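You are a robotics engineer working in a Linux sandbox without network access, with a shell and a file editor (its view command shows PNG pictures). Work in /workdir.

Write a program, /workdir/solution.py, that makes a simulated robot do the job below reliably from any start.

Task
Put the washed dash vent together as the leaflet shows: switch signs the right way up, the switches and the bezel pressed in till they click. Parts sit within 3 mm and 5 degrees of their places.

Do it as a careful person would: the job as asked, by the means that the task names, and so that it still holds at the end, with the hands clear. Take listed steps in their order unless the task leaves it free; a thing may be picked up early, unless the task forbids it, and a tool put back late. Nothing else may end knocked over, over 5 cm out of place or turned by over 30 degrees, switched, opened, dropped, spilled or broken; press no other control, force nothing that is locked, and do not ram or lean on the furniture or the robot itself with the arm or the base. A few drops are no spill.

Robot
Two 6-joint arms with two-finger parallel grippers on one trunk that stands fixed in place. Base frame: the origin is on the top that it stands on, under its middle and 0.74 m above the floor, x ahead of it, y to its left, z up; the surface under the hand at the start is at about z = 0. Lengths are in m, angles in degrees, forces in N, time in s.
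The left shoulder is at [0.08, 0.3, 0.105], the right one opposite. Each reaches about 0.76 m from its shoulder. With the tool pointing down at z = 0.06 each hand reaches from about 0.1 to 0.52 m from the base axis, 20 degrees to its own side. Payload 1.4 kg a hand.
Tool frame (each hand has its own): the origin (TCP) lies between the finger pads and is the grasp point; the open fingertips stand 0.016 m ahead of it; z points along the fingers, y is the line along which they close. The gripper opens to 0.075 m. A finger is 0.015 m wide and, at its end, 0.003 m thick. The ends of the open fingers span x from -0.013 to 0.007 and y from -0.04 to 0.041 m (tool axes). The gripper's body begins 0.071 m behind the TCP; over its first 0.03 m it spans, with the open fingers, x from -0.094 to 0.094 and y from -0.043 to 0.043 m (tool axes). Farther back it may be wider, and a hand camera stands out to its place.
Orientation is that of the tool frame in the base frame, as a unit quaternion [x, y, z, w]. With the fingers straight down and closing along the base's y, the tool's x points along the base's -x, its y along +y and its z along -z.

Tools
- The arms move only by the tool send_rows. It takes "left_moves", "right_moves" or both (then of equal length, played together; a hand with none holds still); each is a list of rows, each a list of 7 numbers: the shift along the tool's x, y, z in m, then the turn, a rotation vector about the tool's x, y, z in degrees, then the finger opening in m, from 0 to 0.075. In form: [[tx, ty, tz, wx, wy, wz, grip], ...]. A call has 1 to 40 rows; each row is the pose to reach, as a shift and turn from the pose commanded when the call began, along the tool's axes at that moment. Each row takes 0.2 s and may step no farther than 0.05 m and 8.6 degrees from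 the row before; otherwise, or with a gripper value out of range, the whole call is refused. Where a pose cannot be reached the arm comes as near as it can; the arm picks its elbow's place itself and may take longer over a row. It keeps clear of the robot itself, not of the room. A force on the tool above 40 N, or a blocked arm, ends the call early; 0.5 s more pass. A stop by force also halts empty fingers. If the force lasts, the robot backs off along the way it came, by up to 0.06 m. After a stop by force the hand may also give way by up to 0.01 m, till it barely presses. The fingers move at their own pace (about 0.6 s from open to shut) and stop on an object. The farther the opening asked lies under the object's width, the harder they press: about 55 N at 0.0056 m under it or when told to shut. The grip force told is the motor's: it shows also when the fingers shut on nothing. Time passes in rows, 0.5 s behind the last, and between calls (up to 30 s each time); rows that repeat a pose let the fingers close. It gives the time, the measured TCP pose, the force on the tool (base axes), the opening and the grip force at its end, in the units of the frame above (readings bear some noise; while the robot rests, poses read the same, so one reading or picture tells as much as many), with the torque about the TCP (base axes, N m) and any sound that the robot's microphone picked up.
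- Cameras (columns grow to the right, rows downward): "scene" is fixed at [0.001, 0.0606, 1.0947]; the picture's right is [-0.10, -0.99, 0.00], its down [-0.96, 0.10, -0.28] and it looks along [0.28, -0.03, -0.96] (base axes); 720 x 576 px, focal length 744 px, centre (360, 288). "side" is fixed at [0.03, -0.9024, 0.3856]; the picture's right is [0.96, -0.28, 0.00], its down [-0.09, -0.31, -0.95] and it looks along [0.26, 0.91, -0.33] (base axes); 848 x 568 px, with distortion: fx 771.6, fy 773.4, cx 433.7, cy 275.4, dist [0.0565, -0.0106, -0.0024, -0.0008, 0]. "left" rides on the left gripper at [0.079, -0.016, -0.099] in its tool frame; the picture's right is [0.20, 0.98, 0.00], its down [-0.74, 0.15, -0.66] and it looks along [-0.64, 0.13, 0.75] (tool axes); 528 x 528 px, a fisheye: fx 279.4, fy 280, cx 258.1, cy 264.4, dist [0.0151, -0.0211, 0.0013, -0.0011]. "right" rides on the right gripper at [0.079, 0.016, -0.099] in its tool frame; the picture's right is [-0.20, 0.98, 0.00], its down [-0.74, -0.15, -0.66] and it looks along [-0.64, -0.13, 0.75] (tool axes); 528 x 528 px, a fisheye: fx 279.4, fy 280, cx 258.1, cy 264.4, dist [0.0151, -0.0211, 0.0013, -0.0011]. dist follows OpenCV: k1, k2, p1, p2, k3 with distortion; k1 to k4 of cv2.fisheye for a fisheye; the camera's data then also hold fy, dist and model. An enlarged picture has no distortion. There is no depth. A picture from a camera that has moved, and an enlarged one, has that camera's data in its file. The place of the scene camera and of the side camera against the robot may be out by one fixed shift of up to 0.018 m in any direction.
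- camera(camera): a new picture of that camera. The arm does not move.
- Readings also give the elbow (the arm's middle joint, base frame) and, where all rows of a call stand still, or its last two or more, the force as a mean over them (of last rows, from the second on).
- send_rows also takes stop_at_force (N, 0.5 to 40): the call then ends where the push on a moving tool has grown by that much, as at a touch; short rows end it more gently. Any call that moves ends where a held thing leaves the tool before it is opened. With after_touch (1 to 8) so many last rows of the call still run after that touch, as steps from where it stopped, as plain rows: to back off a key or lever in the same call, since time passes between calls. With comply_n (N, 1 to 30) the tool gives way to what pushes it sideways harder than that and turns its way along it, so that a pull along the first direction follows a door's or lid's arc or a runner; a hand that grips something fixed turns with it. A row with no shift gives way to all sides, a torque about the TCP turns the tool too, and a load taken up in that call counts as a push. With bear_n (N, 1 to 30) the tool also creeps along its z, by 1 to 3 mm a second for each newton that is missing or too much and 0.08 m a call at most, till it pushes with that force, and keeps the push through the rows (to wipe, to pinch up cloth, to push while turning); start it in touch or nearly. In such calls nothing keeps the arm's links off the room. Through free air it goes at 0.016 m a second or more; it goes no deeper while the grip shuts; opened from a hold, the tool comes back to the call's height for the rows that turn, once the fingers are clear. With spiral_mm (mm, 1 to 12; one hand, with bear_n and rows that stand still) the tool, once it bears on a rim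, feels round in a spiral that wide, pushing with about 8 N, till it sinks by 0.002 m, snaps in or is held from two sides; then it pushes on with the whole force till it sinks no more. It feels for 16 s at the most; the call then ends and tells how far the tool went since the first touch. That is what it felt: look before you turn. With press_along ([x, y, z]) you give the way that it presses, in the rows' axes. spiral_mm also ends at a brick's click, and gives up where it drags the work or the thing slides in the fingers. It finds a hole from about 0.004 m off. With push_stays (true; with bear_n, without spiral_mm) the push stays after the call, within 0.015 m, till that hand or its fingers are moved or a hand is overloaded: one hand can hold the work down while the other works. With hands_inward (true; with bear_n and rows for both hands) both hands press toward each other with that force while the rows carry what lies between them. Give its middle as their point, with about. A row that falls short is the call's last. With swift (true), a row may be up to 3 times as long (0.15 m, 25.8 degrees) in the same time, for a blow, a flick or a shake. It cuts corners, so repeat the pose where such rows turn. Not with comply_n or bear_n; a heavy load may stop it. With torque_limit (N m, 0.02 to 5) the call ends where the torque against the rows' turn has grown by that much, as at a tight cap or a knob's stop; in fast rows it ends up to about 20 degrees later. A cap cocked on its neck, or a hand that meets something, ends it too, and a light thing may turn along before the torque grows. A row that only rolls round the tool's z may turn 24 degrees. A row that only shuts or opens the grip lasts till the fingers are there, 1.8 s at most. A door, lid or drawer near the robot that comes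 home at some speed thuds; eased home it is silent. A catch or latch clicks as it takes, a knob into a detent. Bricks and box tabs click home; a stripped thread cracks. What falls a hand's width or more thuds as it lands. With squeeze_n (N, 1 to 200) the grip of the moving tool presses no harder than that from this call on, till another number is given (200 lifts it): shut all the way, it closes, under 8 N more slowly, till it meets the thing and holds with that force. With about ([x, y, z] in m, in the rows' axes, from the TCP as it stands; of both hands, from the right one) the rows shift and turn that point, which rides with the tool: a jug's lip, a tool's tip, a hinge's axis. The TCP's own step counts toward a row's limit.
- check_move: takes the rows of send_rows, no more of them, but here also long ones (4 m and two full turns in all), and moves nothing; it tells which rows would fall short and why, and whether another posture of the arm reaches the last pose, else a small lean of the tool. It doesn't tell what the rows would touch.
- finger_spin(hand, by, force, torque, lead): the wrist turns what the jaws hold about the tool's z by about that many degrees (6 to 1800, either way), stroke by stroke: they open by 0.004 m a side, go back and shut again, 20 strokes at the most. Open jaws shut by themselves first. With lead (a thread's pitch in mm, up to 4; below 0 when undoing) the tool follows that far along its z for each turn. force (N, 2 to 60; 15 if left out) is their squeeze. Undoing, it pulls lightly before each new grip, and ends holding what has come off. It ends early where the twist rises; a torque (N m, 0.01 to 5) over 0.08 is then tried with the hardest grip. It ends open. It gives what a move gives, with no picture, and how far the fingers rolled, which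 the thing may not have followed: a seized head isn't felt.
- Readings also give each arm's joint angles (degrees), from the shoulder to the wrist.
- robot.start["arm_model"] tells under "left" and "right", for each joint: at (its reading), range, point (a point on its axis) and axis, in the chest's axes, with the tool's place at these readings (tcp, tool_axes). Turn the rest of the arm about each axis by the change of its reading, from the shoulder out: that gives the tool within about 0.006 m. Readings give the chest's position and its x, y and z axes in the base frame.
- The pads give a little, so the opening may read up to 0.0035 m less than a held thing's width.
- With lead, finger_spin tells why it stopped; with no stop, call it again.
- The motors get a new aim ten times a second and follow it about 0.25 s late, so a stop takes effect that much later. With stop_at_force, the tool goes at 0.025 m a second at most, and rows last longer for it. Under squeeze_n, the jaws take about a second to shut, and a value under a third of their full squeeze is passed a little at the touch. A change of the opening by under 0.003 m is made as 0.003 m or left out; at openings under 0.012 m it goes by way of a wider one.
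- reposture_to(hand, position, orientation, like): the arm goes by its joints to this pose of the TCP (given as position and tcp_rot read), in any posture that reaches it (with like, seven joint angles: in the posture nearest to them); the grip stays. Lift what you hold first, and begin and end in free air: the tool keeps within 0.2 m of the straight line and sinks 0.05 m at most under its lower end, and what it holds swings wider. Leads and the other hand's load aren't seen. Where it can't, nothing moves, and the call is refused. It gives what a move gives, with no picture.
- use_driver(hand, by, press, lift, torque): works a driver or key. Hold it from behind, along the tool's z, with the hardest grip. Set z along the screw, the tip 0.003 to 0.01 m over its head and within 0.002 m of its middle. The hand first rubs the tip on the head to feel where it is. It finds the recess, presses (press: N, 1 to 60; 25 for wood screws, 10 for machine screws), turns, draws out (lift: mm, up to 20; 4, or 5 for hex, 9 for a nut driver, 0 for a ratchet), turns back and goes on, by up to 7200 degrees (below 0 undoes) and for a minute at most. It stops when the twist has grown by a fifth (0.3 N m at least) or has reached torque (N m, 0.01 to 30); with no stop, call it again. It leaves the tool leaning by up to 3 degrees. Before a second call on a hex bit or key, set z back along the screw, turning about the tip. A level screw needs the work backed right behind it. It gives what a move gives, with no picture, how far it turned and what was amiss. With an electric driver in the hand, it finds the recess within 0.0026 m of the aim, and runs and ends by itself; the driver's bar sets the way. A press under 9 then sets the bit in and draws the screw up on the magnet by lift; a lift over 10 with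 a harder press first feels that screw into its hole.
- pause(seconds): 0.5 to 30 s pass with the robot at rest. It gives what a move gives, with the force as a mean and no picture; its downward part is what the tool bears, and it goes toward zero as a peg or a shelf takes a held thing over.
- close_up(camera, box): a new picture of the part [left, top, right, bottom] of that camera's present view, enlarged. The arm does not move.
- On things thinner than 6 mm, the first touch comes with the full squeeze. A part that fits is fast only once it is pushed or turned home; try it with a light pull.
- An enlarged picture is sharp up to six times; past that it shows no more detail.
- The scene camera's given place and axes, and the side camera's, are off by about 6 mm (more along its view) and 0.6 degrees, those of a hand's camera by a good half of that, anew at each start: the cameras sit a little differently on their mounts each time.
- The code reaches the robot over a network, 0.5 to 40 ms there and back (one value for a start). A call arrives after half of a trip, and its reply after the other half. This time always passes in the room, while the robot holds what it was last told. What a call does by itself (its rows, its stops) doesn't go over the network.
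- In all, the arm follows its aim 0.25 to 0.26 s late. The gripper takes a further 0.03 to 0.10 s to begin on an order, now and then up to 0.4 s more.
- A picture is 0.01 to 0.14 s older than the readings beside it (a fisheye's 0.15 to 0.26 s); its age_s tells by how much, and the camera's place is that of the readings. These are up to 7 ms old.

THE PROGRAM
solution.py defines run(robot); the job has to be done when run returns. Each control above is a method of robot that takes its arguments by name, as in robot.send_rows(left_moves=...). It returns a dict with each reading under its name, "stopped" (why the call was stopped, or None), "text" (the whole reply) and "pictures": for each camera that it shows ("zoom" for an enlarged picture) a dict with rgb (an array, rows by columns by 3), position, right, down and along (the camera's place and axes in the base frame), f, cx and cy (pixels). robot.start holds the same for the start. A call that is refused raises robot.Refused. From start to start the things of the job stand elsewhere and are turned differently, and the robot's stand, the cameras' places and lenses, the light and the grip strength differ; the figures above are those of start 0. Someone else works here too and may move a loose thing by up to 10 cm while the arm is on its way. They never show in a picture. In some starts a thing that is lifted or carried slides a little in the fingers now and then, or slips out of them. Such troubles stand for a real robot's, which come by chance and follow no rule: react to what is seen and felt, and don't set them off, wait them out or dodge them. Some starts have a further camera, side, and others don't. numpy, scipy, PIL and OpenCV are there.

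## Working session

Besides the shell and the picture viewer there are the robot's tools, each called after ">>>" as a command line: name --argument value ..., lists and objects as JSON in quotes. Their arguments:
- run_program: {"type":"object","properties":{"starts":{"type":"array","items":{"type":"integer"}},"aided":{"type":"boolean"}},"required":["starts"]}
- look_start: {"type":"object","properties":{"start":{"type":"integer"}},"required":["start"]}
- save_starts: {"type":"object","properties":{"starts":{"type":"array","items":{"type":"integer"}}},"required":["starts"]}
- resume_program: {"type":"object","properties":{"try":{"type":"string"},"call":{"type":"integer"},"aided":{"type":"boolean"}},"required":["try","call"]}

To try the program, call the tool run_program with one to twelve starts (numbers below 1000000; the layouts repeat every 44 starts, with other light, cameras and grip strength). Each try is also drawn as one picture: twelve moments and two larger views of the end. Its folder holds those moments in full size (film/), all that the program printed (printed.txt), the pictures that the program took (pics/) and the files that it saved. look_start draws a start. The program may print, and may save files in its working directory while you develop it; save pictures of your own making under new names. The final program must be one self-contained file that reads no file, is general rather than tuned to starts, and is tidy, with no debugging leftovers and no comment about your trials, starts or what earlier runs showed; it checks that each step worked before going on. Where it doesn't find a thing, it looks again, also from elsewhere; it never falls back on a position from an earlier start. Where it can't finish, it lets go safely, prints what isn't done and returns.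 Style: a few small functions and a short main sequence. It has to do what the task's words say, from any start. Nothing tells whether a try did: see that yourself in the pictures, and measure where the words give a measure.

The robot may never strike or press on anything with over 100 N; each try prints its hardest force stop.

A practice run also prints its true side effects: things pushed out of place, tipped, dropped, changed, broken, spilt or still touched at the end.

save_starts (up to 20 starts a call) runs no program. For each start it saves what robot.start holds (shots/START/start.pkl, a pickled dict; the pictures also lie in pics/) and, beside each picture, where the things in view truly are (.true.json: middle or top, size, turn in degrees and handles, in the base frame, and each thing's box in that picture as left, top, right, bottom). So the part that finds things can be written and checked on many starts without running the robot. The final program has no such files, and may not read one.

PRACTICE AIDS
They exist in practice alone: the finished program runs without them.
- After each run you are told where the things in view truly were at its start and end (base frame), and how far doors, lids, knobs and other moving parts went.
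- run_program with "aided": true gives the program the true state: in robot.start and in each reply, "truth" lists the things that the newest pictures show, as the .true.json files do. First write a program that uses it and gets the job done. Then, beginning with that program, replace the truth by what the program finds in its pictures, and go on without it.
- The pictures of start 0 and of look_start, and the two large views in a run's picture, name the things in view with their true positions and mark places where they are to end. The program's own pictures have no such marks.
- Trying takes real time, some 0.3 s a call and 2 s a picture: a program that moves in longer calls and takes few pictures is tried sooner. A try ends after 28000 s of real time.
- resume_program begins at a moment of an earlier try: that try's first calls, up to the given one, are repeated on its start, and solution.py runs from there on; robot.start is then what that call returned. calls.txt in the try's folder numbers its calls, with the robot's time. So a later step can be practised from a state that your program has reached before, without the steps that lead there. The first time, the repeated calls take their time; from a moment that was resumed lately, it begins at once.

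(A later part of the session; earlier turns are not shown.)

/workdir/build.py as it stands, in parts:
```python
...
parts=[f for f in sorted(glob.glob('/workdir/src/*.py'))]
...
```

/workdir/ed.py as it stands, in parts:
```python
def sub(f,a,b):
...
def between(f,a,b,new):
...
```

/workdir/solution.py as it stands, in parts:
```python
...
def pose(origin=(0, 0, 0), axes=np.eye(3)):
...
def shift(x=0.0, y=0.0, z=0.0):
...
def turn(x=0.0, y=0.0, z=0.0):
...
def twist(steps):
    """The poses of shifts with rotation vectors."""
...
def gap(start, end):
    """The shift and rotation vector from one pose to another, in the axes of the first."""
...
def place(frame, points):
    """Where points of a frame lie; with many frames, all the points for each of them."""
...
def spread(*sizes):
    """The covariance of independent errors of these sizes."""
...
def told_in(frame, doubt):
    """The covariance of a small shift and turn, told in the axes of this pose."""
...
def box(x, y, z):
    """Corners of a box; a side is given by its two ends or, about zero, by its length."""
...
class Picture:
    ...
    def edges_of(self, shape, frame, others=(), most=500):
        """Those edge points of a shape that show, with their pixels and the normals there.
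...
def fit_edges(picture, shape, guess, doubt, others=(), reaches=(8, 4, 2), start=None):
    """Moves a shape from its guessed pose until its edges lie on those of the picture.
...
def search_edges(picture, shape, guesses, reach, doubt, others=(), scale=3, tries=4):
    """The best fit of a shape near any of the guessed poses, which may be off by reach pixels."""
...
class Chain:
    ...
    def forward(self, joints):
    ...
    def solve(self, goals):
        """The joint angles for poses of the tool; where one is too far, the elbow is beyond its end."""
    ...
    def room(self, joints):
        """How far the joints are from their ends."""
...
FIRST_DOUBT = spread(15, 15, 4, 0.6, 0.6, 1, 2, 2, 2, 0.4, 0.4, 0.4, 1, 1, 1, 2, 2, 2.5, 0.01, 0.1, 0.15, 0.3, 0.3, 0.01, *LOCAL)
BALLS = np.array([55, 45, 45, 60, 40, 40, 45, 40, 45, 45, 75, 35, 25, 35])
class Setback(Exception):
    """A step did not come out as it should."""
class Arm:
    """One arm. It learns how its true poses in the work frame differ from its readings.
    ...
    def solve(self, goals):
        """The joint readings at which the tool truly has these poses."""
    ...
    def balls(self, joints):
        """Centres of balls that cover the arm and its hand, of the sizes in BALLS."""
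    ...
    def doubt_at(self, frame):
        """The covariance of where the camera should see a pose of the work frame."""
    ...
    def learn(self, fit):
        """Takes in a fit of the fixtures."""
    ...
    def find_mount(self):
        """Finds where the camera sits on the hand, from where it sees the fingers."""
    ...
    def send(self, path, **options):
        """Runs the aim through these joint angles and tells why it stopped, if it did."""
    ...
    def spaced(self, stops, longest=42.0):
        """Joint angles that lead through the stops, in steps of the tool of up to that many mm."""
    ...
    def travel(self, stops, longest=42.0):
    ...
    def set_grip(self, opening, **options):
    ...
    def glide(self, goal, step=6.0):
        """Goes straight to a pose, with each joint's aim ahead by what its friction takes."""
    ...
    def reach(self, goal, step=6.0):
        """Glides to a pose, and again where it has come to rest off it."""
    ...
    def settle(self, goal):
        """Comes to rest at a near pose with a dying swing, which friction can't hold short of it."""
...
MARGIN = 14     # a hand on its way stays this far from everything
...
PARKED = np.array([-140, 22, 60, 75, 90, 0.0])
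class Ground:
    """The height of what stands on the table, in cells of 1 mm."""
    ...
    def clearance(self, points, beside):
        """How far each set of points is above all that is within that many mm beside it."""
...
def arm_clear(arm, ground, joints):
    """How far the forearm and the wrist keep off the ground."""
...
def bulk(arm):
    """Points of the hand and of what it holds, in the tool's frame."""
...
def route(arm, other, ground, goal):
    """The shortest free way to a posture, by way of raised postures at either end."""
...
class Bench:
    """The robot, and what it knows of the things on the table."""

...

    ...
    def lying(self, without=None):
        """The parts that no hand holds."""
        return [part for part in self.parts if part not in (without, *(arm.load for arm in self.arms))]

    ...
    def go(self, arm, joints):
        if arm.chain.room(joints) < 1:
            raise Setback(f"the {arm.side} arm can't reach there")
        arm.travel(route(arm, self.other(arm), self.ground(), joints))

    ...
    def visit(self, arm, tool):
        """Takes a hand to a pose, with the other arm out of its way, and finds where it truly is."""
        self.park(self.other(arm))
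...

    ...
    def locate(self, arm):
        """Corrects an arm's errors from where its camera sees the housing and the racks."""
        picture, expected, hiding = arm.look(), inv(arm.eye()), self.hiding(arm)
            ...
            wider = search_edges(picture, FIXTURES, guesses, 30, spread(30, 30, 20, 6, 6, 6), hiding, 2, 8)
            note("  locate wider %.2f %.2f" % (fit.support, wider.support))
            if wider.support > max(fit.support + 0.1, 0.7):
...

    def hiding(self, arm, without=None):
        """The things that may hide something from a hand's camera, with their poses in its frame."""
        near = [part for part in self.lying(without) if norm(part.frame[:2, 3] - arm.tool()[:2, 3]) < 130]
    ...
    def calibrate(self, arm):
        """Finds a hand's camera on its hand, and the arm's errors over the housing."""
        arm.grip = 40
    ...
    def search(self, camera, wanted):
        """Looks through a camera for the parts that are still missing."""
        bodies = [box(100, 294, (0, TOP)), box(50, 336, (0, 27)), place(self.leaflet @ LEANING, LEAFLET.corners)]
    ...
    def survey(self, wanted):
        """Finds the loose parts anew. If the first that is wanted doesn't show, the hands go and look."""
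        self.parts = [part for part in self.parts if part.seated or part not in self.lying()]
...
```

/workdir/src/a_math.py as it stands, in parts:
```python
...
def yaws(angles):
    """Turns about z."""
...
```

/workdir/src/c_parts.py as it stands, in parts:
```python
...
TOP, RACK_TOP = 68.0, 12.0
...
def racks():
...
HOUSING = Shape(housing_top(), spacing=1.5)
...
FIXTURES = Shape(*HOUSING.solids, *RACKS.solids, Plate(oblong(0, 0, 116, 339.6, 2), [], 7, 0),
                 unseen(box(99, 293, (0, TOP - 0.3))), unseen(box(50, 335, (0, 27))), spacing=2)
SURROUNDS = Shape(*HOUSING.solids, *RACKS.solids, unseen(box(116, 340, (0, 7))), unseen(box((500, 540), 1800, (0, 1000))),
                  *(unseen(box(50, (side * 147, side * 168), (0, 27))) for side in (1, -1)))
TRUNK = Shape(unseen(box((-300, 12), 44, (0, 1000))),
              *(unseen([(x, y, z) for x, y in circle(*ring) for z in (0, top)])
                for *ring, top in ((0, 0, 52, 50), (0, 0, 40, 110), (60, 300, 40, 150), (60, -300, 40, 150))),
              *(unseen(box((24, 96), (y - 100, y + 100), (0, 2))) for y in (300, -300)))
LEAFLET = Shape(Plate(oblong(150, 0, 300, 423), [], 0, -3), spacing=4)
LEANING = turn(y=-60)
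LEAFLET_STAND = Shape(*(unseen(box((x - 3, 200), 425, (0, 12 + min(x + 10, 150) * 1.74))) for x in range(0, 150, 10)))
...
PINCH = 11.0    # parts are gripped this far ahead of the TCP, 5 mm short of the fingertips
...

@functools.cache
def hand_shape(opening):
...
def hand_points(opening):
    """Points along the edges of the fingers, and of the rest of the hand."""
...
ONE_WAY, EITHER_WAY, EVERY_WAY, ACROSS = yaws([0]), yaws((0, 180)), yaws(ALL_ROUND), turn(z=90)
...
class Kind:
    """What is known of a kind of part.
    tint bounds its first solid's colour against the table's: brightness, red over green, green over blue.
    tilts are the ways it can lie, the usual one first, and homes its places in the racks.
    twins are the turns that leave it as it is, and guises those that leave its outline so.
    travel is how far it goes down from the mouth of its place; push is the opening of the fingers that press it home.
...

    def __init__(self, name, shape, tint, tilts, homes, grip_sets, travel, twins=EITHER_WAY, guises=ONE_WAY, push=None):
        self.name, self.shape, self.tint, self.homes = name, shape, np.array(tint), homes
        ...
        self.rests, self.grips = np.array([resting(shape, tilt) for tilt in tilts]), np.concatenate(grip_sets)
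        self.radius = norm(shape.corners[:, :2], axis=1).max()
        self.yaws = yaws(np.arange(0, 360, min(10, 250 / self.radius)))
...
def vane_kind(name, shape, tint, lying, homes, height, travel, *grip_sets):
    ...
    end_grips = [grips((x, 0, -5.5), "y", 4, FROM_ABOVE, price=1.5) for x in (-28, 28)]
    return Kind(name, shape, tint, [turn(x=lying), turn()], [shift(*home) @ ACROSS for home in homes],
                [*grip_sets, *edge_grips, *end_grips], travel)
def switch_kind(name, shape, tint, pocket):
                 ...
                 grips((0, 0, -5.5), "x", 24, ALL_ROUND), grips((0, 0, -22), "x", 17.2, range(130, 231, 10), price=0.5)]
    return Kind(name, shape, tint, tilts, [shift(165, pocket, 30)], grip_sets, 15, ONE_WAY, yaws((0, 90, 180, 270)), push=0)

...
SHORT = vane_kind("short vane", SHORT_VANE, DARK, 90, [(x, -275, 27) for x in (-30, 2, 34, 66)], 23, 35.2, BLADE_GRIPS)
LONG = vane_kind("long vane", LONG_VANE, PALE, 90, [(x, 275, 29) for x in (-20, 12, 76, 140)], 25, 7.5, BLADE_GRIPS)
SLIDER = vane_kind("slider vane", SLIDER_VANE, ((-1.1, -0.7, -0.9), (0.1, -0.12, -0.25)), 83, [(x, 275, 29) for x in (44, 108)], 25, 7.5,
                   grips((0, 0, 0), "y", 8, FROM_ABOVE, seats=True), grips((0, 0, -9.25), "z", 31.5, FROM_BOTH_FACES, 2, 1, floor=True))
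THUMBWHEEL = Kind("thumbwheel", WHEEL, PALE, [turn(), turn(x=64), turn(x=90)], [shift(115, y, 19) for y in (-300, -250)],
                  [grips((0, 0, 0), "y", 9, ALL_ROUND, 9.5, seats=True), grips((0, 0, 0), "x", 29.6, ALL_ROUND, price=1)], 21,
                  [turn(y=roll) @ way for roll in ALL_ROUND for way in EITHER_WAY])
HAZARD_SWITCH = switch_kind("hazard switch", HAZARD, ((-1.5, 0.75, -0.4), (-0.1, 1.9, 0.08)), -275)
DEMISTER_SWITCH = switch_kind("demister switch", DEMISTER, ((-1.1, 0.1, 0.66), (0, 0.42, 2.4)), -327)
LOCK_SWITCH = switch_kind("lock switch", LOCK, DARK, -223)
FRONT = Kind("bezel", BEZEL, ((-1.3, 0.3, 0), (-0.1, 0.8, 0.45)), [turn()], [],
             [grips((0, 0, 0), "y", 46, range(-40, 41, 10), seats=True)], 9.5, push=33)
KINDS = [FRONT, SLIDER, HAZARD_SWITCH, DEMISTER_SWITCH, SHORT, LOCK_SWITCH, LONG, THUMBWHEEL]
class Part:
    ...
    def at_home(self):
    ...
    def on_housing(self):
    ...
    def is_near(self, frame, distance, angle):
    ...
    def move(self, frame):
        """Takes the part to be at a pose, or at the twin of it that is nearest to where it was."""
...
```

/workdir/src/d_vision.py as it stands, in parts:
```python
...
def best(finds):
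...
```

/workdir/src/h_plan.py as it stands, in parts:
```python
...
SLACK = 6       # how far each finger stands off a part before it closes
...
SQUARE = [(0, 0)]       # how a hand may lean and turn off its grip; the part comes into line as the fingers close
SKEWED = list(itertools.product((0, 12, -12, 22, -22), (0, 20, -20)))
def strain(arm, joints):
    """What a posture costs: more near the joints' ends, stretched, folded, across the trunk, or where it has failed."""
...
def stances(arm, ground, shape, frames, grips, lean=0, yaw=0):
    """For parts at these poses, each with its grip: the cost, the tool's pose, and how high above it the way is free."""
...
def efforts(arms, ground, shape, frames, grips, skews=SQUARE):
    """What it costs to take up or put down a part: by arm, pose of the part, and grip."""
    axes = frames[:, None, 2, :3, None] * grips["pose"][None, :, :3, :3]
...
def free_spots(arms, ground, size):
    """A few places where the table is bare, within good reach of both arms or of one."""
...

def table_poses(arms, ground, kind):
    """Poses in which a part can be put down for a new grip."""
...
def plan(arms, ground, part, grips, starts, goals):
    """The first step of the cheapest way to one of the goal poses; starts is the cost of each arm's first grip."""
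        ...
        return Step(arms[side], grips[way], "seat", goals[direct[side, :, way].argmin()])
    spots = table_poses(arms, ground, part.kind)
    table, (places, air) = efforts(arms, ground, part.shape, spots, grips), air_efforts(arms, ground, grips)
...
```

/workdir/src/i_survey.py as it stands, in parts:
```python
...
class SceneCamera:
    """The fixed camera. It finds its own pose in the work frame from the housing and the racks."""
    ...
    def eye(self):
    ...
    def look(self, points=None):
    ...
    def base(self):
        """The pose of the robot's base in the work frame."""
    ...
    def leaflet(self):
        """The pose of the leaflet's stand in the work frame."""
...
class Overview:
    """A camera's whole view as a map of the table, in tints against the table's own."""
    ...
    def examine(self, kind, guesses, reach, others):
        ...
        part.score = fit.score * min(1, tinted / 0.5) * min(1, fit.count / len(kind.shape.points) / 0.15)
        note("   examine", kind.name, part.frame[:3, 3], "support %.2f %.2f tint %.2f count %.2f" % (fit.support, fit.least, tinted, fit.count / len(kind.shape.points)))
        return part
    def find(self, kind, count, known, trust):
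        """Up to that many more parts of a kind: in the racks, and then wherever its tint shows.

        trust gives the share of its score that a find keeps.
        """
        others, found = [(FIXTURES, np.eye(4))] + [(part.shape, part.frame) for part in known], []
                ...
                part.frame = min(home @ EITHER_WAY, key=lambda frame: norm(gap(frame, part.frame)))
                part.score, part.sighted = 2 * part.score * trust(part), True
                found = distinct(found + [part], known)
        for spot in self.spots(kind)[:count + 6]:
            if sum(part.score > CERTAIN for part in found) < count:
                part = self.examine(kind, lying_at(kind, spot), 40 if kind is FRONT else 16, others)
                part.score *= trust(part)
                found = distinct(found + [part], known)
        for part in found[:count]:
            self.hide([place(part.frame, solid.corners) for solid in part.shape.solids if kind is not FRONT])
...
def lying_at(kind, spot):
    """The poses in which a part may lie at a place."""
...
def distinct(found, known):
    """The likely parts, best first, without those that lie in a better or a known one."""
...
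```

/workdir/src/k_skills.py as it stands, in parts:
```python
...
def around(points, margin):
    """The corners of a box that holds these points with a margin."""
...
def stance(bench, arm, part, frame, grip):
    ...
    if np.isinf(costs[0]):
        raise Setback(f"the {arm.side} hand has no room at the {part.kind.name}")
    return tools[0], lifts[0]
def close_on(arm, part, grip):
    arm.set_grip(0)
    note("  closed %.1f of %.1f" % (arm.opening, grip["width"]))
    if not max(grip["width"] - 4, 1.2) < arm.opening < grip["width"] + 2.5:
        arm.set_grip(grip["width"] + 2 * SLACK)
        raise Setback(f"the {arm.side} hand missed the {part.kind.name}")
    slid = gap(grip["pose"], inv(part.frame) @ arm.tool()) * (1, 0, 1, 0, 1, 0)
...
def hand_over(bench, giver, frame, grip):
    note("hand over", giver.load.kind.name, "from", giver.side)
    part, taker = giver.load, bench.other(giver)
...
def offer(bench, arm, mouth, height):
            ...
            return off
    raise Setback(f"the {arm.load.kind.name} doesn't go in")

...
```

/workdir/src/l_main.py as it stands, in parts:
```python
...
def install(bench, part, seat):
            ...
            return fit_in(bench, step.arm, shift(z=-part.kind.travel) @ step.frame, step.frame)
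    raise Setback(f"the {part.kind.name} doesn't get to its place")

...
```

```bash
cd /workdir; python3 - <<'EOF'
from ed import *
f='src/i_survey.py'
sub(f,'''                part.score, part.sighted = 2 * part.score * trust(part), True
                found = distinct(found + [part], known)
''','''                part.score, part.sighted = 2 * part.score, True
                found = distinct(found + [trust(part)], known)
''')
sub(f,'''                part.score *= trust(part)
                found = distinct(found + [part], known)
''','''                found = distinct(found + [trust(part)], known)
''')
sub(f,'''        trust gives the share of its score that a find keeps.
''','''        trust lowers the score of a find that is in doubt.
''')
EOF
cat > src/j_bench.py <<'EOF'

# ---------------------------------------------------------------- the bench

LOOKOUTS = [(-90, 90), (110, 90), (0, 380), (250, 300), (-170, 200), (0, 0)]     # where each hand looks, on its own side
VIEWS = np.array([turn(y=150) @ shift(z=-distance) @ turn(y=aside) @ shift(-79, 0, 99)
                  for distance in (200, 240, 280) for aside in (22, 10, 0)])     # poses of a tool whose camera looks down aslant


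class Bench:
    """The robot, and what it knows of the things on the table."""

    def __init__(self, robot):
        self.scene, self.arms = SceneCamera(robot), [Arm(robot, side) for side in ("left", "right")]
        self.base, self.leaflet = self.scene.base(), self.scene.leaflet()
        self.fixed = [(SURROUNDS, np.eye(4)), (TRUNK, self.base), (LEAFLET_STAND, self.leaflet)]
        self.parts, self.missed, self.stale = [], [], True
        self.latest = self.arms[0], PARKED      # the arm that was last sent somewhere, and its posture there
        for arm in self.arms:
            arm.base = self.base

    def other(self, arm):
        return self.arms[arm is self.arms[0]]

    def holder(self, part):
        return next((arm for arm in self.arms if arm.load is part), None)

    def lying(self, without=None):
        """The parts that no hand holds."""
        return [part for part in self.parts if part is not without and not self.holder(part)]

    def loose(self, kind):
        return [part for part in self.parts if part.kind is kind and not part.seated]

    def forget(self, part):
        self.parts.remove(part)
        self.missed.append(part)
        self.stale = True

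    def ground(self, without=None):
        return Ground(self.fixed + [(part.shape, part.frame) for part in self.lying(without)])

    def go(self, arm, joints):
        if arm.chain.room(joints) < 1:
            raise Setback(f"the {arm.side} arm can't reach there")
        arm.travel(route(arm, self.other(arm), self.ground(), joints))

    def park(self, arm):
        if np.abs(arm.joints - PARKED).max() > 5:
            self.go(arm, PARKED)

    def visit(self, arm, tool):
        """Takes a hand to a pose, with the other arm out of its way, and finds where it truly is."""
        self.park(self.other(arm))
        self.latest = arm, arm.solve(tool)
        self.go(*self.latest)
        if arm.mounted < 0.7 and not arm.load:
            arm.find_mount()
        self.locate(arm)

    def approach(self, arms, tools, opening, depth=0):
        """Takes an empty hand to the easiest of these poses that is clear, and from which it could go that deep."""
        ground, costs = self.ground(), []
        free = ground.clearance(place(tools, np.vstack(hand_points(opening))), 40) > 30
        for arm in arms:
            joints = arm.solve(tools)
            cost = strain(arm, joints) + strain(arm, arm.solve(shift(z=-depth) @ tools)) + 5 * tools[:, 2, 2] + tools[:, 2, 3] / 100
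            costs.append(np.where(free & (arm_clear(arm, ground, joints) > 0), cost + norm(joints - arm.joints, axis=1) / 150, np.inf))
        if np.isinf(np.min(costs)):
            raise Setback("no hand gets there")
        side, way = np.unravel_index(np.argmin(costs), np.shape(costs))
        arms[side].grip = opening
        self.visit(arms[side], tools[way])
        return arms[side], tools[way]

    def overlook(self, arms, frame, sides=EVERY_WAY):
        """Takes a hand to where its camera has a good view of a place, from one of these sides; gives its arm."""
        return self.approach(arms, (frame @ sides[:, None] @ VIEWS).reshape(-1, 4, 4), 40)[0]

    def hiding(self, arm, without=None):
        """The things that may hide something from a hand's camera, with their poses in its frame."""
        near = [part for part in self.lying(without) if norm(part.frame[:2, 3] - arm.tool()[:2, 3]) < 160]
        held = [(arm.load.shape, inv(arm.hold["pose"] @ arm.mount))] if arm.load not in (None, without) else []
        other = self.other(arm)
        return [(part.shape, inv(arm.eye()) @ part.frame) for part in near] + held + [
            (hand_shape(round(other.opening)), inv(arm.eye()) @ other.tool())]

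    def locate(self, arm):
        """Corrects an arm's errors from where its camera sees the housing and the racks."""
        picture, expected, hiding = arm.look(), inv(arm.eye()), self.hiding(arm)
        doubt = 4 * arm.doubt_at(np.eye(4)) + spread(1, 1, 1, 0.05, 0.05, 0.05)
        fit = search_edges(picture, FIXTURES, [expected], 12, doubt, hiding, 2, 2)
        if fit.support < 0.72 and len(picture.edges_of(FIXTURES, expected, hiding)[0]) > 300:
            guesses = [turn(*turned) @ expected for turned in itertools.product((-4, 0, 4), (-4, 0, 4), range(-9, 10, 3))]
            wider = search_edges(picture, FIXTURES, guesses, 30, spread(30, 30, 20, 6, 6, 6), hiding, 2, 8)
            note("  locate wider %.2f %.2f" % (fit.support, wider.support))
            if wider.support > max(fit.support + 0.1, 0.7):
                fit, arm.doubt = wider, arm.doubt + FIRST_DOUBT / 4
        before = arm.tool()
        if fit.support > 0.62 and fit.least > 0.4 and fit.count > 60:
            arm.learn(fit)
        note("  locate", arm.side, "%.2f %.2f" % (fit.support, fit.least), fit.count, gap(before, arm.tool()))

    def register(self, arm, picture):
        """Corrects an arm's errors from a close picture of the housing."""
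        doubt = 4 * arm.doubt_at(np.eye(4)) + spread(0.5, 0.5, 0.5, 0.05, 0.05, 0.05)
        fit = fit_edges(picture, HOUSING, inv(arm.eye()), doubt, self.hiding(arm), (12, 6, 3, 2))
        before = arm.tool()
        if fit.support > 0.5:
            arm.learn(fit)
        note("  register %.2f" % fit.support, fit.count, gap(before, arm.tool()))

    def trust(self, camera, part):
        """Lowers a find's score where it can't lie, where none was found before, or where a close look should show it better."""
        sunk = Ground(self.fixed).clearance(place(part.frame, part.shape.points)[:, None], 0) < -14
        if sunk.mean() > 0.2 or (camera is not self.scene and part.score < 0.5):
            part.score = 0
        elif camera is self.scene:
            part.score *= 0.6 ** sum(other.kind is part.kind and norm(other.middle() - part.middle()) < 10 for other in self.missed)
        return part

    def search(self, camera, wanted):
        """Looks through a camera for the parts that are still missing."""
        bodies = [box(100, 294, (0, TOP)), box(50, 336, (0, 27)), place(self.leaflet @ LEANING, LEAFLET.corners)]
        bodies += [place(self.base, solid.corners) for solid in TRUNK.solids[1:]]
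        bodies += [middle + box(*[1.4 * size] * 3) for arm in self.arms if arm is not camera
                   for middle, size in zip(arm.balls(arm.joints), BALLS)]
        overview = Overview(camera, bodies)
        for kind in KINDS:
            if count := wanted.count(kind) - len(self.loose(kind)):
                self.parts += overview.find(kind, count, self.lying(), functools.partial(self.trust, camera))
        note("survey", [(part.kind.name[:4], *part.frame[:3, 3].round().astype(int).tolist(), round(float(part.score), 2)) for part in self.lying() if not part.seated])

    def survey(self, wanted):
        """Finds the loose parts anew. If the first that is wanted doesn't show, the hands go and look."""
        for arm in self.arms:
            self.park(arm)
        self.parts, self.stale = [part for part in self.parts if part.seated], False
        self.search(self.scene, wanted)
        for (x, y), arm in itertools.product(LOOKOUTS, self.arms):
            if self.loose(wanted[0]):
                return
            with contextlib.suppress(Setback):
                self.search(self.overlook([arm], shift(x, arm.sign * y, 40)), wanted)
        raise Setback(f"no {wanted[0].name} is to be seen")
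EOF
cat > src/k_seeing.py <<'EOF'

# ---------------------------------------------------------------- looking closely

class Glance:
    """An enlarged picture of a hand's camera, in which a part is sought up to that many mm from where it was."""

    def __init__(self, bench, arm, part, margin):
        self.picture, self.kind = arm.look(around(part.corners(), margin + 5)), part.kind
        if part.on_housing() and not bench.holder(part):
            bench.register(arm, self.picture)
        self.back = inv(arm.eye())
        self.hiding = bench.hiding(arm, part) + [(HOUSING if part.on_housing() else FIXTURES, self.back)]
        self.scale = self.picture.focal[0] / norm(place(self.back, part.middle()))

    def seek(self, guesses, reach, doubt, tries=4):
        """The best fit within reach mm of the guessed poses, with its pose in the work frame."""
        fit = search_edges(self.picture, self.kind.shape, self.back @ guesses, reach * self.scale, doubt, self.hiding, tries=tries)
        fit = right_way_round(self.picture, self.kind, fit, self.hiding)
        fit.frame = inv(self.back) @ fit.frame
        return fit


def right_way_round(picture, kind, fit, hiding=()):
    """A fit, or a turn of it that has the same outline and suits the sign better."""
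    fits = [fit_edges(picture, kind.shape, fit.frame @ guise, spread(*[1] * 6), hiding, (4, 2)) for guise in kind.guises]
    len(fits) > 1 and note("  guises %.2f |" % fit.score, " ".join("%.2f" % one.score for one in fits))
    return best(fits) if best(fits).score > max(fits[0].score, fit.score) + 0.05 else fit


def sight(bench, arm, part, off):
    """Finds a part again with a hand's camera. It may lie that many mm from where it was seen."""
    glance, axes = Glance(bench, arm, part, off), pose(axes=part.frame[:3, :3])
    raised, play = bench.holder(part) or part.on_housing(), 0.7 if part.at_home() else off
    doubt = told_in(axes, spread(play, play, *((off, 5, 5) if raised else (0.6, 2.5, 2.5)), play)) + 4 * arm.doubt_at(part.frame)
    fit = glance.seek(part.frame @ inv(axes) @ yaws(np.array((0, -0.6, 0.6)) * play) @ axes, off, doubt)
    if off > 5 and not raised and (fit.score < 0.7 or not part.sighted):
        anyhow = glance.seek(lying_at(part.kind, part.middle()), off, spread(5, 5, 5, 8, 8, 8), tries=14)
        note("  sight any %.2f %.2f" % (anyhow.support, anyhow.least), "first %.2f %.2f" % (fit.support, fit.least))
        fit = anyhow if anyhow.score > fit.score + (0.12 if part.sighted else 0.02) else fit
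    note("  sight", part.kind.name, "%.2f %.2f" % (fit.support, fit.least), fit.count, np.r_[(fit.frame - part.frame)[:3, 3], gap(part.frame, fit.frame)[3:]], vs(part, fit.frame))
    snap("sight", glance.picture, [(part.shape, glance.back @ fit.frame)], glance.hiding, back=glance.back, guess=part.frame, off=off, kind=part.kind.name)
    if fit.score < 0.35:
        if not raised:
            bench.forget(part)
        raise Setback(f"the {part.kind.name} is not where it was")
    turned = part.sighted and not part.is_near(fit.frame, np.inf, 25)
    part.move(fit.frame)
    part.sighted = True
    if turned:
        raise Setback(f"the {part.kind.name} doesn't lie as it did")


def check_hold(arm, picture=None):
    """Finds how a part lies in the fingers: as it was taken, unless it has plainly slid."""
    kind, back = arm.load.kind, inv(arm.mount)
    in_tool, pinched = inv(arm.taken), shift(z=-PINCH) @ inv(arm.taken)
    picture = picture or arm.look(around(place(arm.tool() @ in_tool, kind.shape.corners), 8))
    fit = first = search_edges(picture, kind.shape, [back @ in_tool], 9, told_in(pinched, spread(1.5, 0.5, 1.5, 1.5, 2.5, 1)), tries=2)
    if fit.score < 0.7:
        guesses = [back @ shift(z=PINCH) @ turn(y=slid) @ pinched for slid in range(-42, 43, 6)]
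        slid = search_edges(picture, kind.shape, guesses, 45, told_in(pinched, spread(4, 0.5, 4, 4, 5, 1)))
        note("  hold wider %.2f %.2f" % (slid.support, slid.least), "first %.2f %.2f" % (fit.support, fit.least))
        fit = slid if slid.score > max(fit.score + 0.15, 0.6) else fit
    fit = right_way_round(picture, kind, fit)
    note("  hold %.2f %.2f" % (fit.support, fit.least), fit.count, gap(np.eye(4), shift(z=-PINCH) @ arm.mount @ fit.frame @ inv(pinched)), "op %.1f" % arm.opening, vs(arm.load, arm.eye() @ fit.frame))
    snap("hold", picture, [(kind.shape, fit.frame)], mount=arm.mount, taken=inv(in_tool), eye=arm.eye(), kind=kind.name)
    if fit.support > 0.35:
        arm.hold["pose"] = inv(arm.mount @ fit.frame)
        arm.taken = arm.taken if fit is first else inv(arm.mount @ fit.frame)
        if norm(gap(in_tool, inv(arm.taken))[3:]) > 25:
            raise Setback(f"the {kind.name} doesn't lie in the fingers as it should")


def aim_at(bench, arm, goal):
    """Looks at the held part and the housing together; tells how far the part is from a pose."""
    corners = place(np.array([goal, arm.tool() @ inv(arm.hold["pose"])]), arm.load.shape.corners).reshape(-1, 3)
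    picture = arm.look(around(np.vstack([corners, goal[:3, 3] + box(70, 70, 0)]), 8))
    check_hold(arm, picture)
    bench.register(arm, picture)
    note("  aim off", gap(goal, arm.tool() @ inv(arm.hold["pose"])))
    return gap(goal, arm.tool() @ inv(arm.hold["pose"]))


def caught_at(kind, seat):
    """Poses in which a part may be caught on its way into its seat."""
    return np.array([shift(z=up) @ seat @ turn(x=roll) @ turn(y=pitch) for up in np.arange(4, kind.travel + 12, 8)
                     for roll in (0, 20, -20) for pitch in (0, 6, -6, 14, -14, 24, -24)])


def inspect(bench, part, seat):
    """Looks at a part on the housing, from several sides if need be, and tells whether it is in its seat."""
    for _ in range(3):
        arm = bench.overlook(bench.arms, pose(part.frame[:3, 3], seat[:3, :3]), yaws((70, 90, 110, 250, 270, 290)))
        glance = Glance(bench, arm, part, 25)
        fit = glance.seek(seat[None], 0.5, spread(0.7, 0.5, 0.7, 3, 1, 0.7) + arm.doubt_at(seat), tries=1)
        guesses = np.vstack([caught_at(part.kind, seat), lying_at(part.kind, part.middle())])
        astray = glance.seek(guesses, 15, spread(4, 4, 4, 10, 6, 6), tries=14)
        note("  inspect", part.kind.name, "seat %.2f %.2f" % (fit.support, fit.least), fit.count, gap(seat, fit.frame), "astray %.2f %.2f" % (astray.support, astray.least), astray.count, gap(seat, astray.frame), vs(part, seat))
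        snap("inspect", glance.picture, [(part.shape, glance.back @ one.frame) for one in (fit, astray)], glance.hiding, back=glance.back, seat=seat, kind=part.kind.name)
        middle = place(astray.frame, part.shape.corners).mean(axis=0)
        if astray.score > max(fit.score + 0.15, 0.6) and not any(other.holds(middle) for other in bench.lying(part)):
            fit = astray
        if fit.score > 0.42:
            part.move(fit.frame)
            return part.is_near(seat, 3.5, 10)
        arm.shunned.append(arm.joints)
    bench.forget(part)
    raise Setback(f"the {part.kind.name} is not to be seen on the housing")
EOF
git mv 2>/dev/null; rm src/k_skills.py src/l_main.py
cat > src/l_skills.py <<'EOF'

# ---------------------------------------------------------------- taking and putting

def stance(bench, arm, part, frame, grip, skews=SQUARE):
    """The tool's pose for a part at a pose, how high above that the way is free, and the skew that it takes."""
    ground = bench.ground(part)
    options = [(*stances(arm, ground, part.shape, frame[None], np.array([grip]), *skew), skew) for skew in skews]
    costs, tools, lifts, skew = min(options, key=lambda option: option[0][0])
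    if np.isinf(costs[0]):
        raise Setback(f"the {arm.side} hand has no room at the {part.kind.name}")
    return tools[0], lifts[0], skew


def holds(arm, grip):
    return max(grip["width"] - 4, 1.2) < arm.opening < grip["width"] + 2.5


def close_on(arm, part, grip):
    arm.set_grip(0)
    note("  closed %.1f of %.1f" % (arm.opening, grip["width"]))
    if not holds(arm, grip):
        arm.set_grip(grip["width"] + 2 * SLACK)
        part.sighted = False
        raise Setback(f"the {arm.side} hand missed the {part.kind.name}")
    slid = gap(grip["pose"], inv(part.frame) @ arm.tool()) * (1, 0, 1, 0, 1, 0)
    arm.load, arm.hold = part, grip.copy()
    arm.hold["pose"] = arm.taken = grip["pose"] @ twist(slid)


def let_go(arm, frame, slack=SLACK):
    """Opens the fingers on a part that is to come to rest at a pose."""
    arm.load.frame, arm.load = frame, None
    arm.set_grip(arm.hold["width"] + 2 * slack)


def rise(arm, height):
    start = arm.tool()
    arm.glide(shift(z=min(height, 18)) @ start)
    if height > 20:
        arm.glide(shift(z=height) @ start, 20)


def back_off(arm):
    arm.glide(arm.tool() @ shift(z=-20))
    arm.glide(arm.tool() @ shift(z=-70), 15)


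def pick(bench, arm, part, grip):
    arm.grip = grip["width"] + 2 * SLACK
    tool, lift, skew = stance(bench, arm, part, part.frame, grip, SKEWED)
    note("pick", part.kind.name, arm.side, part.frame[:3, 3], "width", grip["width"], "tool z", tool[:3, 2] * 10, skew)
    bench.visit(arm, shift(z=lift) @ tool)
    sight(bench, arm, part, 12)
    tool, lift, _ = stance(bench, arm, part, part.frame, grip, [skew])
    above = part.corners()[:, 2].max() + 8 - place(tool, (0, 0, 16))[2]
    arm.reach(shift(z=min(above, lift)) @ tool, 12)
    sight(bench, arm, part, 4)
    tool, lift, _ = stance(bench, arm, part, part.frame, grip, [skew])
    arm.reach(tool)
    if grip["floor"] and (floor := bench.ground(part).clearance(place(arm.tool(), hand_points(round(arm.opening))[0]), 1)) < 5:
        arm.glide(shift(z=-floor - 2.5) @ arm.tool())
    close_on(arm, part, grip)
    rise(arm, lift)
    check_hold(arm)


def bring(bench, arm, frame):
    """Takes the held part to where it is free above a pose, and tells how high that is."""
    lift = stance(bench, arm, arm.load, frame, arm.hold)[1]
    bench.visit(arm, shift(z=lift) @ frame @ arm.hold["pose"])
    return lift


def put_down(bench, arm, frame):
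    note("put down", arm.load.kind.name, frame[:3, 3])
    lift = bring(bench, arm, frame)
    check_hold(arm)
    tool = stance(bench, arm, arm.load, frame, arm.hold)[0]
    arm.reach(shift(z=12) @ tool, 12)
    arm.glide(shift(z=-2.5) @ tool, 4)
    let_go(arm, frame)
    rise(arm, lift)


def set_aside(bench, arm):
    """Puts the held part on the table in whichever way is easiest."""
    part, ground = arm.load, bench.ground()
    frames = table_poses(bench.arms, ground, part.kind, (part.kind.rests[:, None] @ EITHER_WAY).reshape(-1, 4, 4))
    costs = efforts(bench.arms, ground, part.shape, frames, np.array([arm.hold]))[bench.arms.index(arm), :, 0]
    put_down(bench, arm, frames[costs.argmin()])
    part.sighted = False


def hand_over(bench, giver, frame, grip):
    note("hand over", giver.load.kind.name, "from", giver.side)
    part, taker = giver.load, bench.other(giver)
    bench.visit(giver, frame @ giver.hold["pose"])
    check_hold(giver)
    part.frame, taker.grip = giver.tool() @ inv(giver.hold["pose"]), grip["width"] + 2 * SLACK
    bench.go(taker, taker.solve(part.frame @ grip["pose"] @ shift(z=-90)))
    bench.locate(taker)
    for off, behind in ((16, 25), (4, 0)):
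        sight(bench, taker, part, off)
        taker.reach(part.frame @ grip["pose"] @ shift(z=-behind), 10 if behind else 6)
    close_on(taker, part, grip)
    let_go(giver, part.frame)
    back_off(giver)
    bench.park(giver)
    check_hold(taker)


# ---------------------------------------------------------------- seating

def hover(bench, arm, goal, height):
    """Holds a part still at that height over a pose, and looks how it is placed."""
    arm.reach(shift(z=height) @ goal @ arm.hold["pose"], 12)
    arm.settle(shift(z=height) @ goal @ arm.hold["pose"])
    aim_at(bench, arm, goal)


def lower(bench, arm, goal, beyond):
    """Lowers a part to a pose, aiming that far beyond it, and tells how far off it has come to rest."""
    arm.glide(shift(z=-beyond) @ goal @ arm.hold["pose"], 3.5)
    return aim_at(bench, arm, goal)


def drop_in(bench, arm, seat, mouth):
    """Sets a vane's tabs on their slots, lets it go and nudges it to both sides, so that it drops."""
    for along in (0, 0, 1.5, -1.5, 3, -3):
        hover(bench, arm, mouth @ shift(x=along), 20)
        off = lower(bench, arm, mouth @ shift(x=along), 2)
        if 2 < off[2] < 7:
            off = lower(bench, arm, mouth @ shift(x=along), 5)
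        if off[2] < 2 and abs(off[0]) < 1.3 and abs(off[1]) < 3.5 and norm(off[3:]) < 6:
            break
        rise(arm, 18 - max(off[2], 0))
    else:
        raise Setback(f"the {arm.load.kind.name} doesn't go in")
    let_go(arm, seat, 3)
    start = shift(z=-3) @ arm.tool()
    for side in (1, -1, 0):
        arm.glide(start @ shift(y=side * 7), 2)
    arm.set_grip(arm.hold["width"] + 2 * SLACK)


def feel_in(bench, arm, seat, mouth):
    """Sets a part on the mouth of its place, feels round till it sinks in, and lets it go in its seat."""
    for _ in range(3):
        hover(bench, arm, mouth, 8)
        if lower(bench, arm, mouth, 7)[2] > -3:
            if not arm.send([arm.aim] * 3, bear_n=6, spiral_mm=3, press_along=(-arm.tool()[2, :3]).tolist()):
                arm.send([arm.solve(shift(z=-15) @ arm.tool())], stop_at_force=1)
            if aim_at(bench, arm, mouth)[2] > -3:
                rise(arm, 10)
                continue
        if (off := lower(bench, arm, seat, 2)[2]) < 5:
            return let_go(arm, seat, 4)
        rise(arm, mouth[2, 3] - seat[2, 3] - off + 8)
    raise Setback(f"the {arm.load.kind.name} doesn't go in")


def fit_in(bench, arm, seat, twin):
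    """Puts the held part in its seat; twin is the pose at the seat's mouth in which its grip was planned."""
    kind, mouth = arm.load.kind, shift(z=arm.load.kind.travel) @ seat
    arm.hold["pose"], arm.taken = inv(mouth) @ twin @ np.array([arm.hold["pose"], arm.taken])
    note("seat", kind.name, arm.side, mouth[:3, 3], "tool z", (mouth @ arm.hold["pose"])[:3, 2] * 10)
    for one in bench.arms:
        one.clicked = False
    bring(bench, arm, mouth)
    aim_at(bench, arm, mouth)
    (drop_in if kind.name.endswith("vane") else feel_in)(bench, arm, seat, mouth)
    rise(arm, 35)


def press(arm):
    """Presses straight down, harder and harder, till it clicks or the force is high; then eases off."""
    start = arm.aim
    for aim in arm.chain.solve(pose(np.outer(np.arange(8, 121, 8), (0, 0, -1))) @ arm.chain.forward(start)):
        if arm.chain.room(aim) < 0.5 or arm.send([aim] * 3) or arm.clicked or arm.force[2] > 37:
            break
        note("   press", arm.force, place(arm.tool(), (0, 0, 16)))
    note("  pressed", arm.clicked, arm.force, place(arm.tool(), (0, 0, 16)))
    arm.send(arm.spaced([arm.aim, start, start], 20))


def press_home(bench, part, seat):
    """Presses a part with the fingertips until it clicks, and tells whether it has."""
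    tools = np.array([shift(z=40) @ seat @ way @ turn(y=180 + tilt) @ shift(z=-16) for way in EITHER_WAY for tilt in (0, 12, -12)])
    for _ in range(3):
        if any(arm.clicked for arm in bench.arms):
            break
        arm, tool = bench.approach(bench.arms, tools, part.kind.push, 130)
        bench.register(arm, arm.look(seat[:3, 3] + box(110, 110, 0)))
        arm.reach(shift(z=-35) @ tool, 12)
        arm.glide(shift(z=-40) @ tool)
        press(arm)
        rise(arm, 30)
        arm.shunned.append(bench.latest[1])
    return any(arm.clicked for arm in bench.arms)
EOF
cat > src/m_main.py <<'EOF'

# ---------------------------------------------------------------- the job

JOB = [*((SHORT, shift(0, y, 42.8)) for y in (86, 48, -48, -86)),
       *((SLIDER, shift(0, y, 72.5) @ ACROSS) for y in (67, -67)),
       *((LONG, shift(x, y, 72.5) @ ACROSS) for y in (67, -67) for x in (23, -23)),
       *((THUMBWHEEL, shift(0, y, 62)) for y in (131, -131)),
       (HAZARD_SWITCH, shift(27, 0, 81)), (DEMISTER_SWITCH, shift(0, 0, 81)), (LOCK_SWITCH, shift(-27, 0, 81)),
       (FRONT, shift(z=75.5))]


def calibrate(bench, arm):
    """Finds a hand's camera on its hand, and the arm's errors over the housing."""
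    for x, y in ((0, 160), (-20, 0)):
        bench.overlook([arm], shift(x, arm.sign * y, TOP + 20))


def next_step(bench, part, seat):
    ground, grips = bench.ground(part), part.kind.grips
    if holder := bench.holder(part):
        grips = np.append(grips, holder.hold)
        starts = np.full((2, len(grips)), np.inf)
        starts[bench.arms.index(holder), -1] = 0
    else:
        starts = efforts(bench.arms, ground, part.shape, part.frame[None], grips, SKEWED)[:, 0]
    return plan(bench.arms, ground, part, grips, starts, shift(z=part.kind.travel) @ seat @ part.kind.twins)


def advance(bench, part, seat):
    """Takes a part one step nearer to its seat."""
    if not (part.sighted or part.on_housing() or bench.holder(part)):
        sight(bench, bench.overlook(bench.arms, shift(*part.middle())), part, 12)
    step = next_step(bench, part, seat)
    if step.arm.load is not part:
        pick(bench, step.arm, part, step.grip)
    elif step.action == "table":
        put_down(bench, step.arm, step.frame)
    elif step.action == "hand":
        hand_over(bench, step.arm, step.frame, step.next_grip)
    else:
        fit_in(bench, step.arm, seat, step.frame)


def is_home(bench, part, seat):
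    """Whether a part is seen in its seat and, if it is one that clicks, has been pressed till it did."""
    return (part.on_housing() and not bench.holder(part) and inspect(bench, part, seat)
            and (part.kind.push is None or press_home(bench, part, seat)))


def choose(bench, wanted):
    """The part to go on with: one that is under way, else the least tried of the kind that is wanted first."""
    for part in bench.loose(wanted[0]):
        if bench.holder(part) or part.on_housing():
            return part
    if bench.stale or not bench.loose(wanted[0]):
        bench.survey(wanted)
    return min(bench.loose(wanted[0]), key=lambda part: (part.tries, -part.score))


def install(bench, steps):
    """Does the first of these steps."""
    part, seat = choose(bench, [kind for kind, _ in steps]), steps[0][1]
    part.tries += 1
    if part.tries % 4 == 0 and bench.holder(part):
        set_aside(bench, bench.holder(part))
    for _ in range(8):
        if is_home(bench, part, seat):
            part.frame, part.seated = seat, True
            return
        advance(bench, part, seat)
    raise Setback(f"the {part.kind.name} doesn't get to its place")


def withdraw(bench, arm):
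    """Takes a hand clear of what it was at, and finds out whether it still holds its part."""
    arm.send([arm.aim])
    if (part := arm.load) and not holds(arm, arm.hold):
        let_go(arm, arm.tool() @ inv(arm.hold["pose"]))
        if not part.on_housing():
            bench.forget(part)
    if not arm.load and bench.other(arm).load and norm((arm.tool() - bench.other(arm).tool())[:3, 3]) < 100:
        back_off(arm)
    if (room := bench.ground().clearance(place(arm.tool(), bulk(arm)), MARGIN)) < MARGIN:
        rise(arm, min(MARGIN + 10 - room, 60))


def persist(bench, action, *arguments, tries=4):
    """Does something, and after each setback again in another posture; tells whether it got done."""
    for arm in bench.arms:
        arm.shunned.clear()
    for _ in range(tries):
        try:
            action(bench, *arguments)
            return True
        except Exception as trouble:
            note("SETBACK", repr(trouble), [(one.name, one.lineno) for one in traceback.extract_tb(trouble.__traceback__)[-4:]])
            print("setback:", trouble)
        arm, posture = bench.latest
        arm.shunned.append(posture)
        for arm in bench.arms:
            with contextlib.suppress(Exception):
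                withdraw(bench, arm)
    return False


def run(robot):
    bench, steps = Bench(robot), list(JOB)
    for arm in bench.arms:
        persist(bench, calibrate, arm)
    while steps and persist(bench, install, steps, tries=12):
        steps.pop(0)
    for arm in bench.arms:
        if arm.load:
            persist(bench, set_aside, arm)
        persist(bench, Bench.park, arm)
    print("not done: " + ", ".join(kind.name for kind, _ in steps) if steps else "the vent is put together")
EOF
python3 - <<'EOF'
from ed import *
f='src/h_plan.py'
between(f,'def table_poses(','@functools.cache','''def table_poses(arms, ground, kind, rests):
    """Poses in which a part can be put down, lying in one of these ways."""
    return np.array([shift(*spot) @ turn(z=yaw) @ rest for spot in free_spots(arms, ground, int(kind.radius) + 18)
                     for yaw in range(0, 360, 20) for rest in rests]).reshape(-1, 4, 4)


''')
sub(f,'spots = table_poses(arms, ground, part.kind)','spots = table_poses(arms, ground, part.kind, part.kind.steady)')
f='src/c_parts.py'
sub(f,'''    tilts are the ways it can lie, the usual one first, and homes its places in the racks.
''','''    tilts are the ways it can lie, of which the first so many are steady, and homes its places in the racks.
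''')
sub(f,'def __init__(self, name, shape, tint, tilts, homes, grip_sets,','def __init__(self, name, shape, tint, tilts, steady, homes, grip_sets,')
sub(f,'''        self.radius = norm(''','''        self.steady = self.rests[:steady]
        self.radius = norm(''')
sub(f,'''[turn(x=lying), turn()], [shift''','''[turn(x=lying), turn(x=-lying), turn()], 2, [shift''')
sub(f,'''Kind(name, shape, tint, tilts, [shift(165''','''Kind(name, shape, tint, tilts, 6, [shift(165''')
sub(f,'''[turn(), turn(x=64), turn(x=90)], [shift''','''[turn(), turn(x=64), turn(x=90)], 1, [shift''')
sub(f,'''(-0.1, 0.8, 0.45)), [turn()], [],''','''(-0.1, 0.8, 0.45)), [turn()], 1, [],''')
EOF
cat > x_r1.py <<'EOF'
_run=run; _persist=persist
def persist(bench,action,*a,**k):
    r=_persist(bench,action,*a,**k)
    if action is install: note('done' if r else 'FAILED',16-len(a[0]),'real %.0f'%(time.time()-_t0)); keep(bench)
    return r
def run(robot): _run(Spy(robot))
EOF
python3 build.py x_dev.py x_r1.py; python3 -c "import solution"; head -30 lib.py; python3 -m pyflakes solution.py 2>&1 | head
```

```text
1882 lines
import glob, json, os, pickle, sys, time
for _f in sorted(glob.glob('/workdir/src/*.py')):
    exec(compile(open(_f).read(), _f, 'exec'))
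from mont import mont
np.set_printoptions(precision=2, suppress=True, linewidth=170)
def loadpic(path):
    c=json.load(open(path.replace('.png','.json')))
    c['rgb']=cv2.imread(path)[:,:,::-1].copy(); return Picture(c)
def draw(pic, items, others=(), scale=1, gain=1.0, crop=None):
    im=cv2.resize(np.clip(pic.rgb[:,:,::-1]*float(gain),0,255).astype(np.uint8),None,fx=scale,fy=scale,interpolation=cv2.INTER_CUBIC)
    cols=[(0,255,0),(255,0,255),(0,255,255),(255,255,0),(0,0,255)]
    for k,(shape,frame) in enumerate(items):
        seen,px,n=pic.edges_of(shape,frame,others,most=3000)
        for u in (px+0.5)*scale-0.5:
            cv2.circle(im,(int(round(u[0]*16)),int(round(u[1]*16))),8,cols[k%5],-1,cv2.LINE_AA,4)
    if crop: im=im[int(crop[1]*scale):int(crop[3]*scale),int(crop[0]*scale):int(crop[2]*scale)]
    return im
def calib(make, par, free, views, spread=(30,30,30,5,5,5), rounds=3, verbose=True):
    """views: list of [picture, frame, others]; make(par)->Shape. Optimises poses and the free parameters."""
    from scipy.spatial import cKDTree
    par=dict(par)
    for rd in range(rounds):
        shape=make(par); shapes=[make({**par,k:par[k]+0.05}) for k in free]
        H=np.eye(len(free))*1e-2; b=np.zeros(len(free)); sup=[]
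        for v in views:
            pic,frame,others=v
            f=fit_edges(pic,shape,frame,np.diag(np.square(spread)*1.),others,(4,2,2)); v[1]=frame=f.frame; sup.append(f.support)
            seen,px,n=pic.edges_of(shape,frame,others,most=3000)
            off,st=pic.crossings(px,n,4); w0=(2.0 if rd<rounds-2 else 1.0)
            vo=st*np.exp(-.5*(off/w0)**2); be=np.arange(len(vo)),vo.argmax(1); w=vo[be]; e=off[be]
python3.13: No module named pyflakes
```

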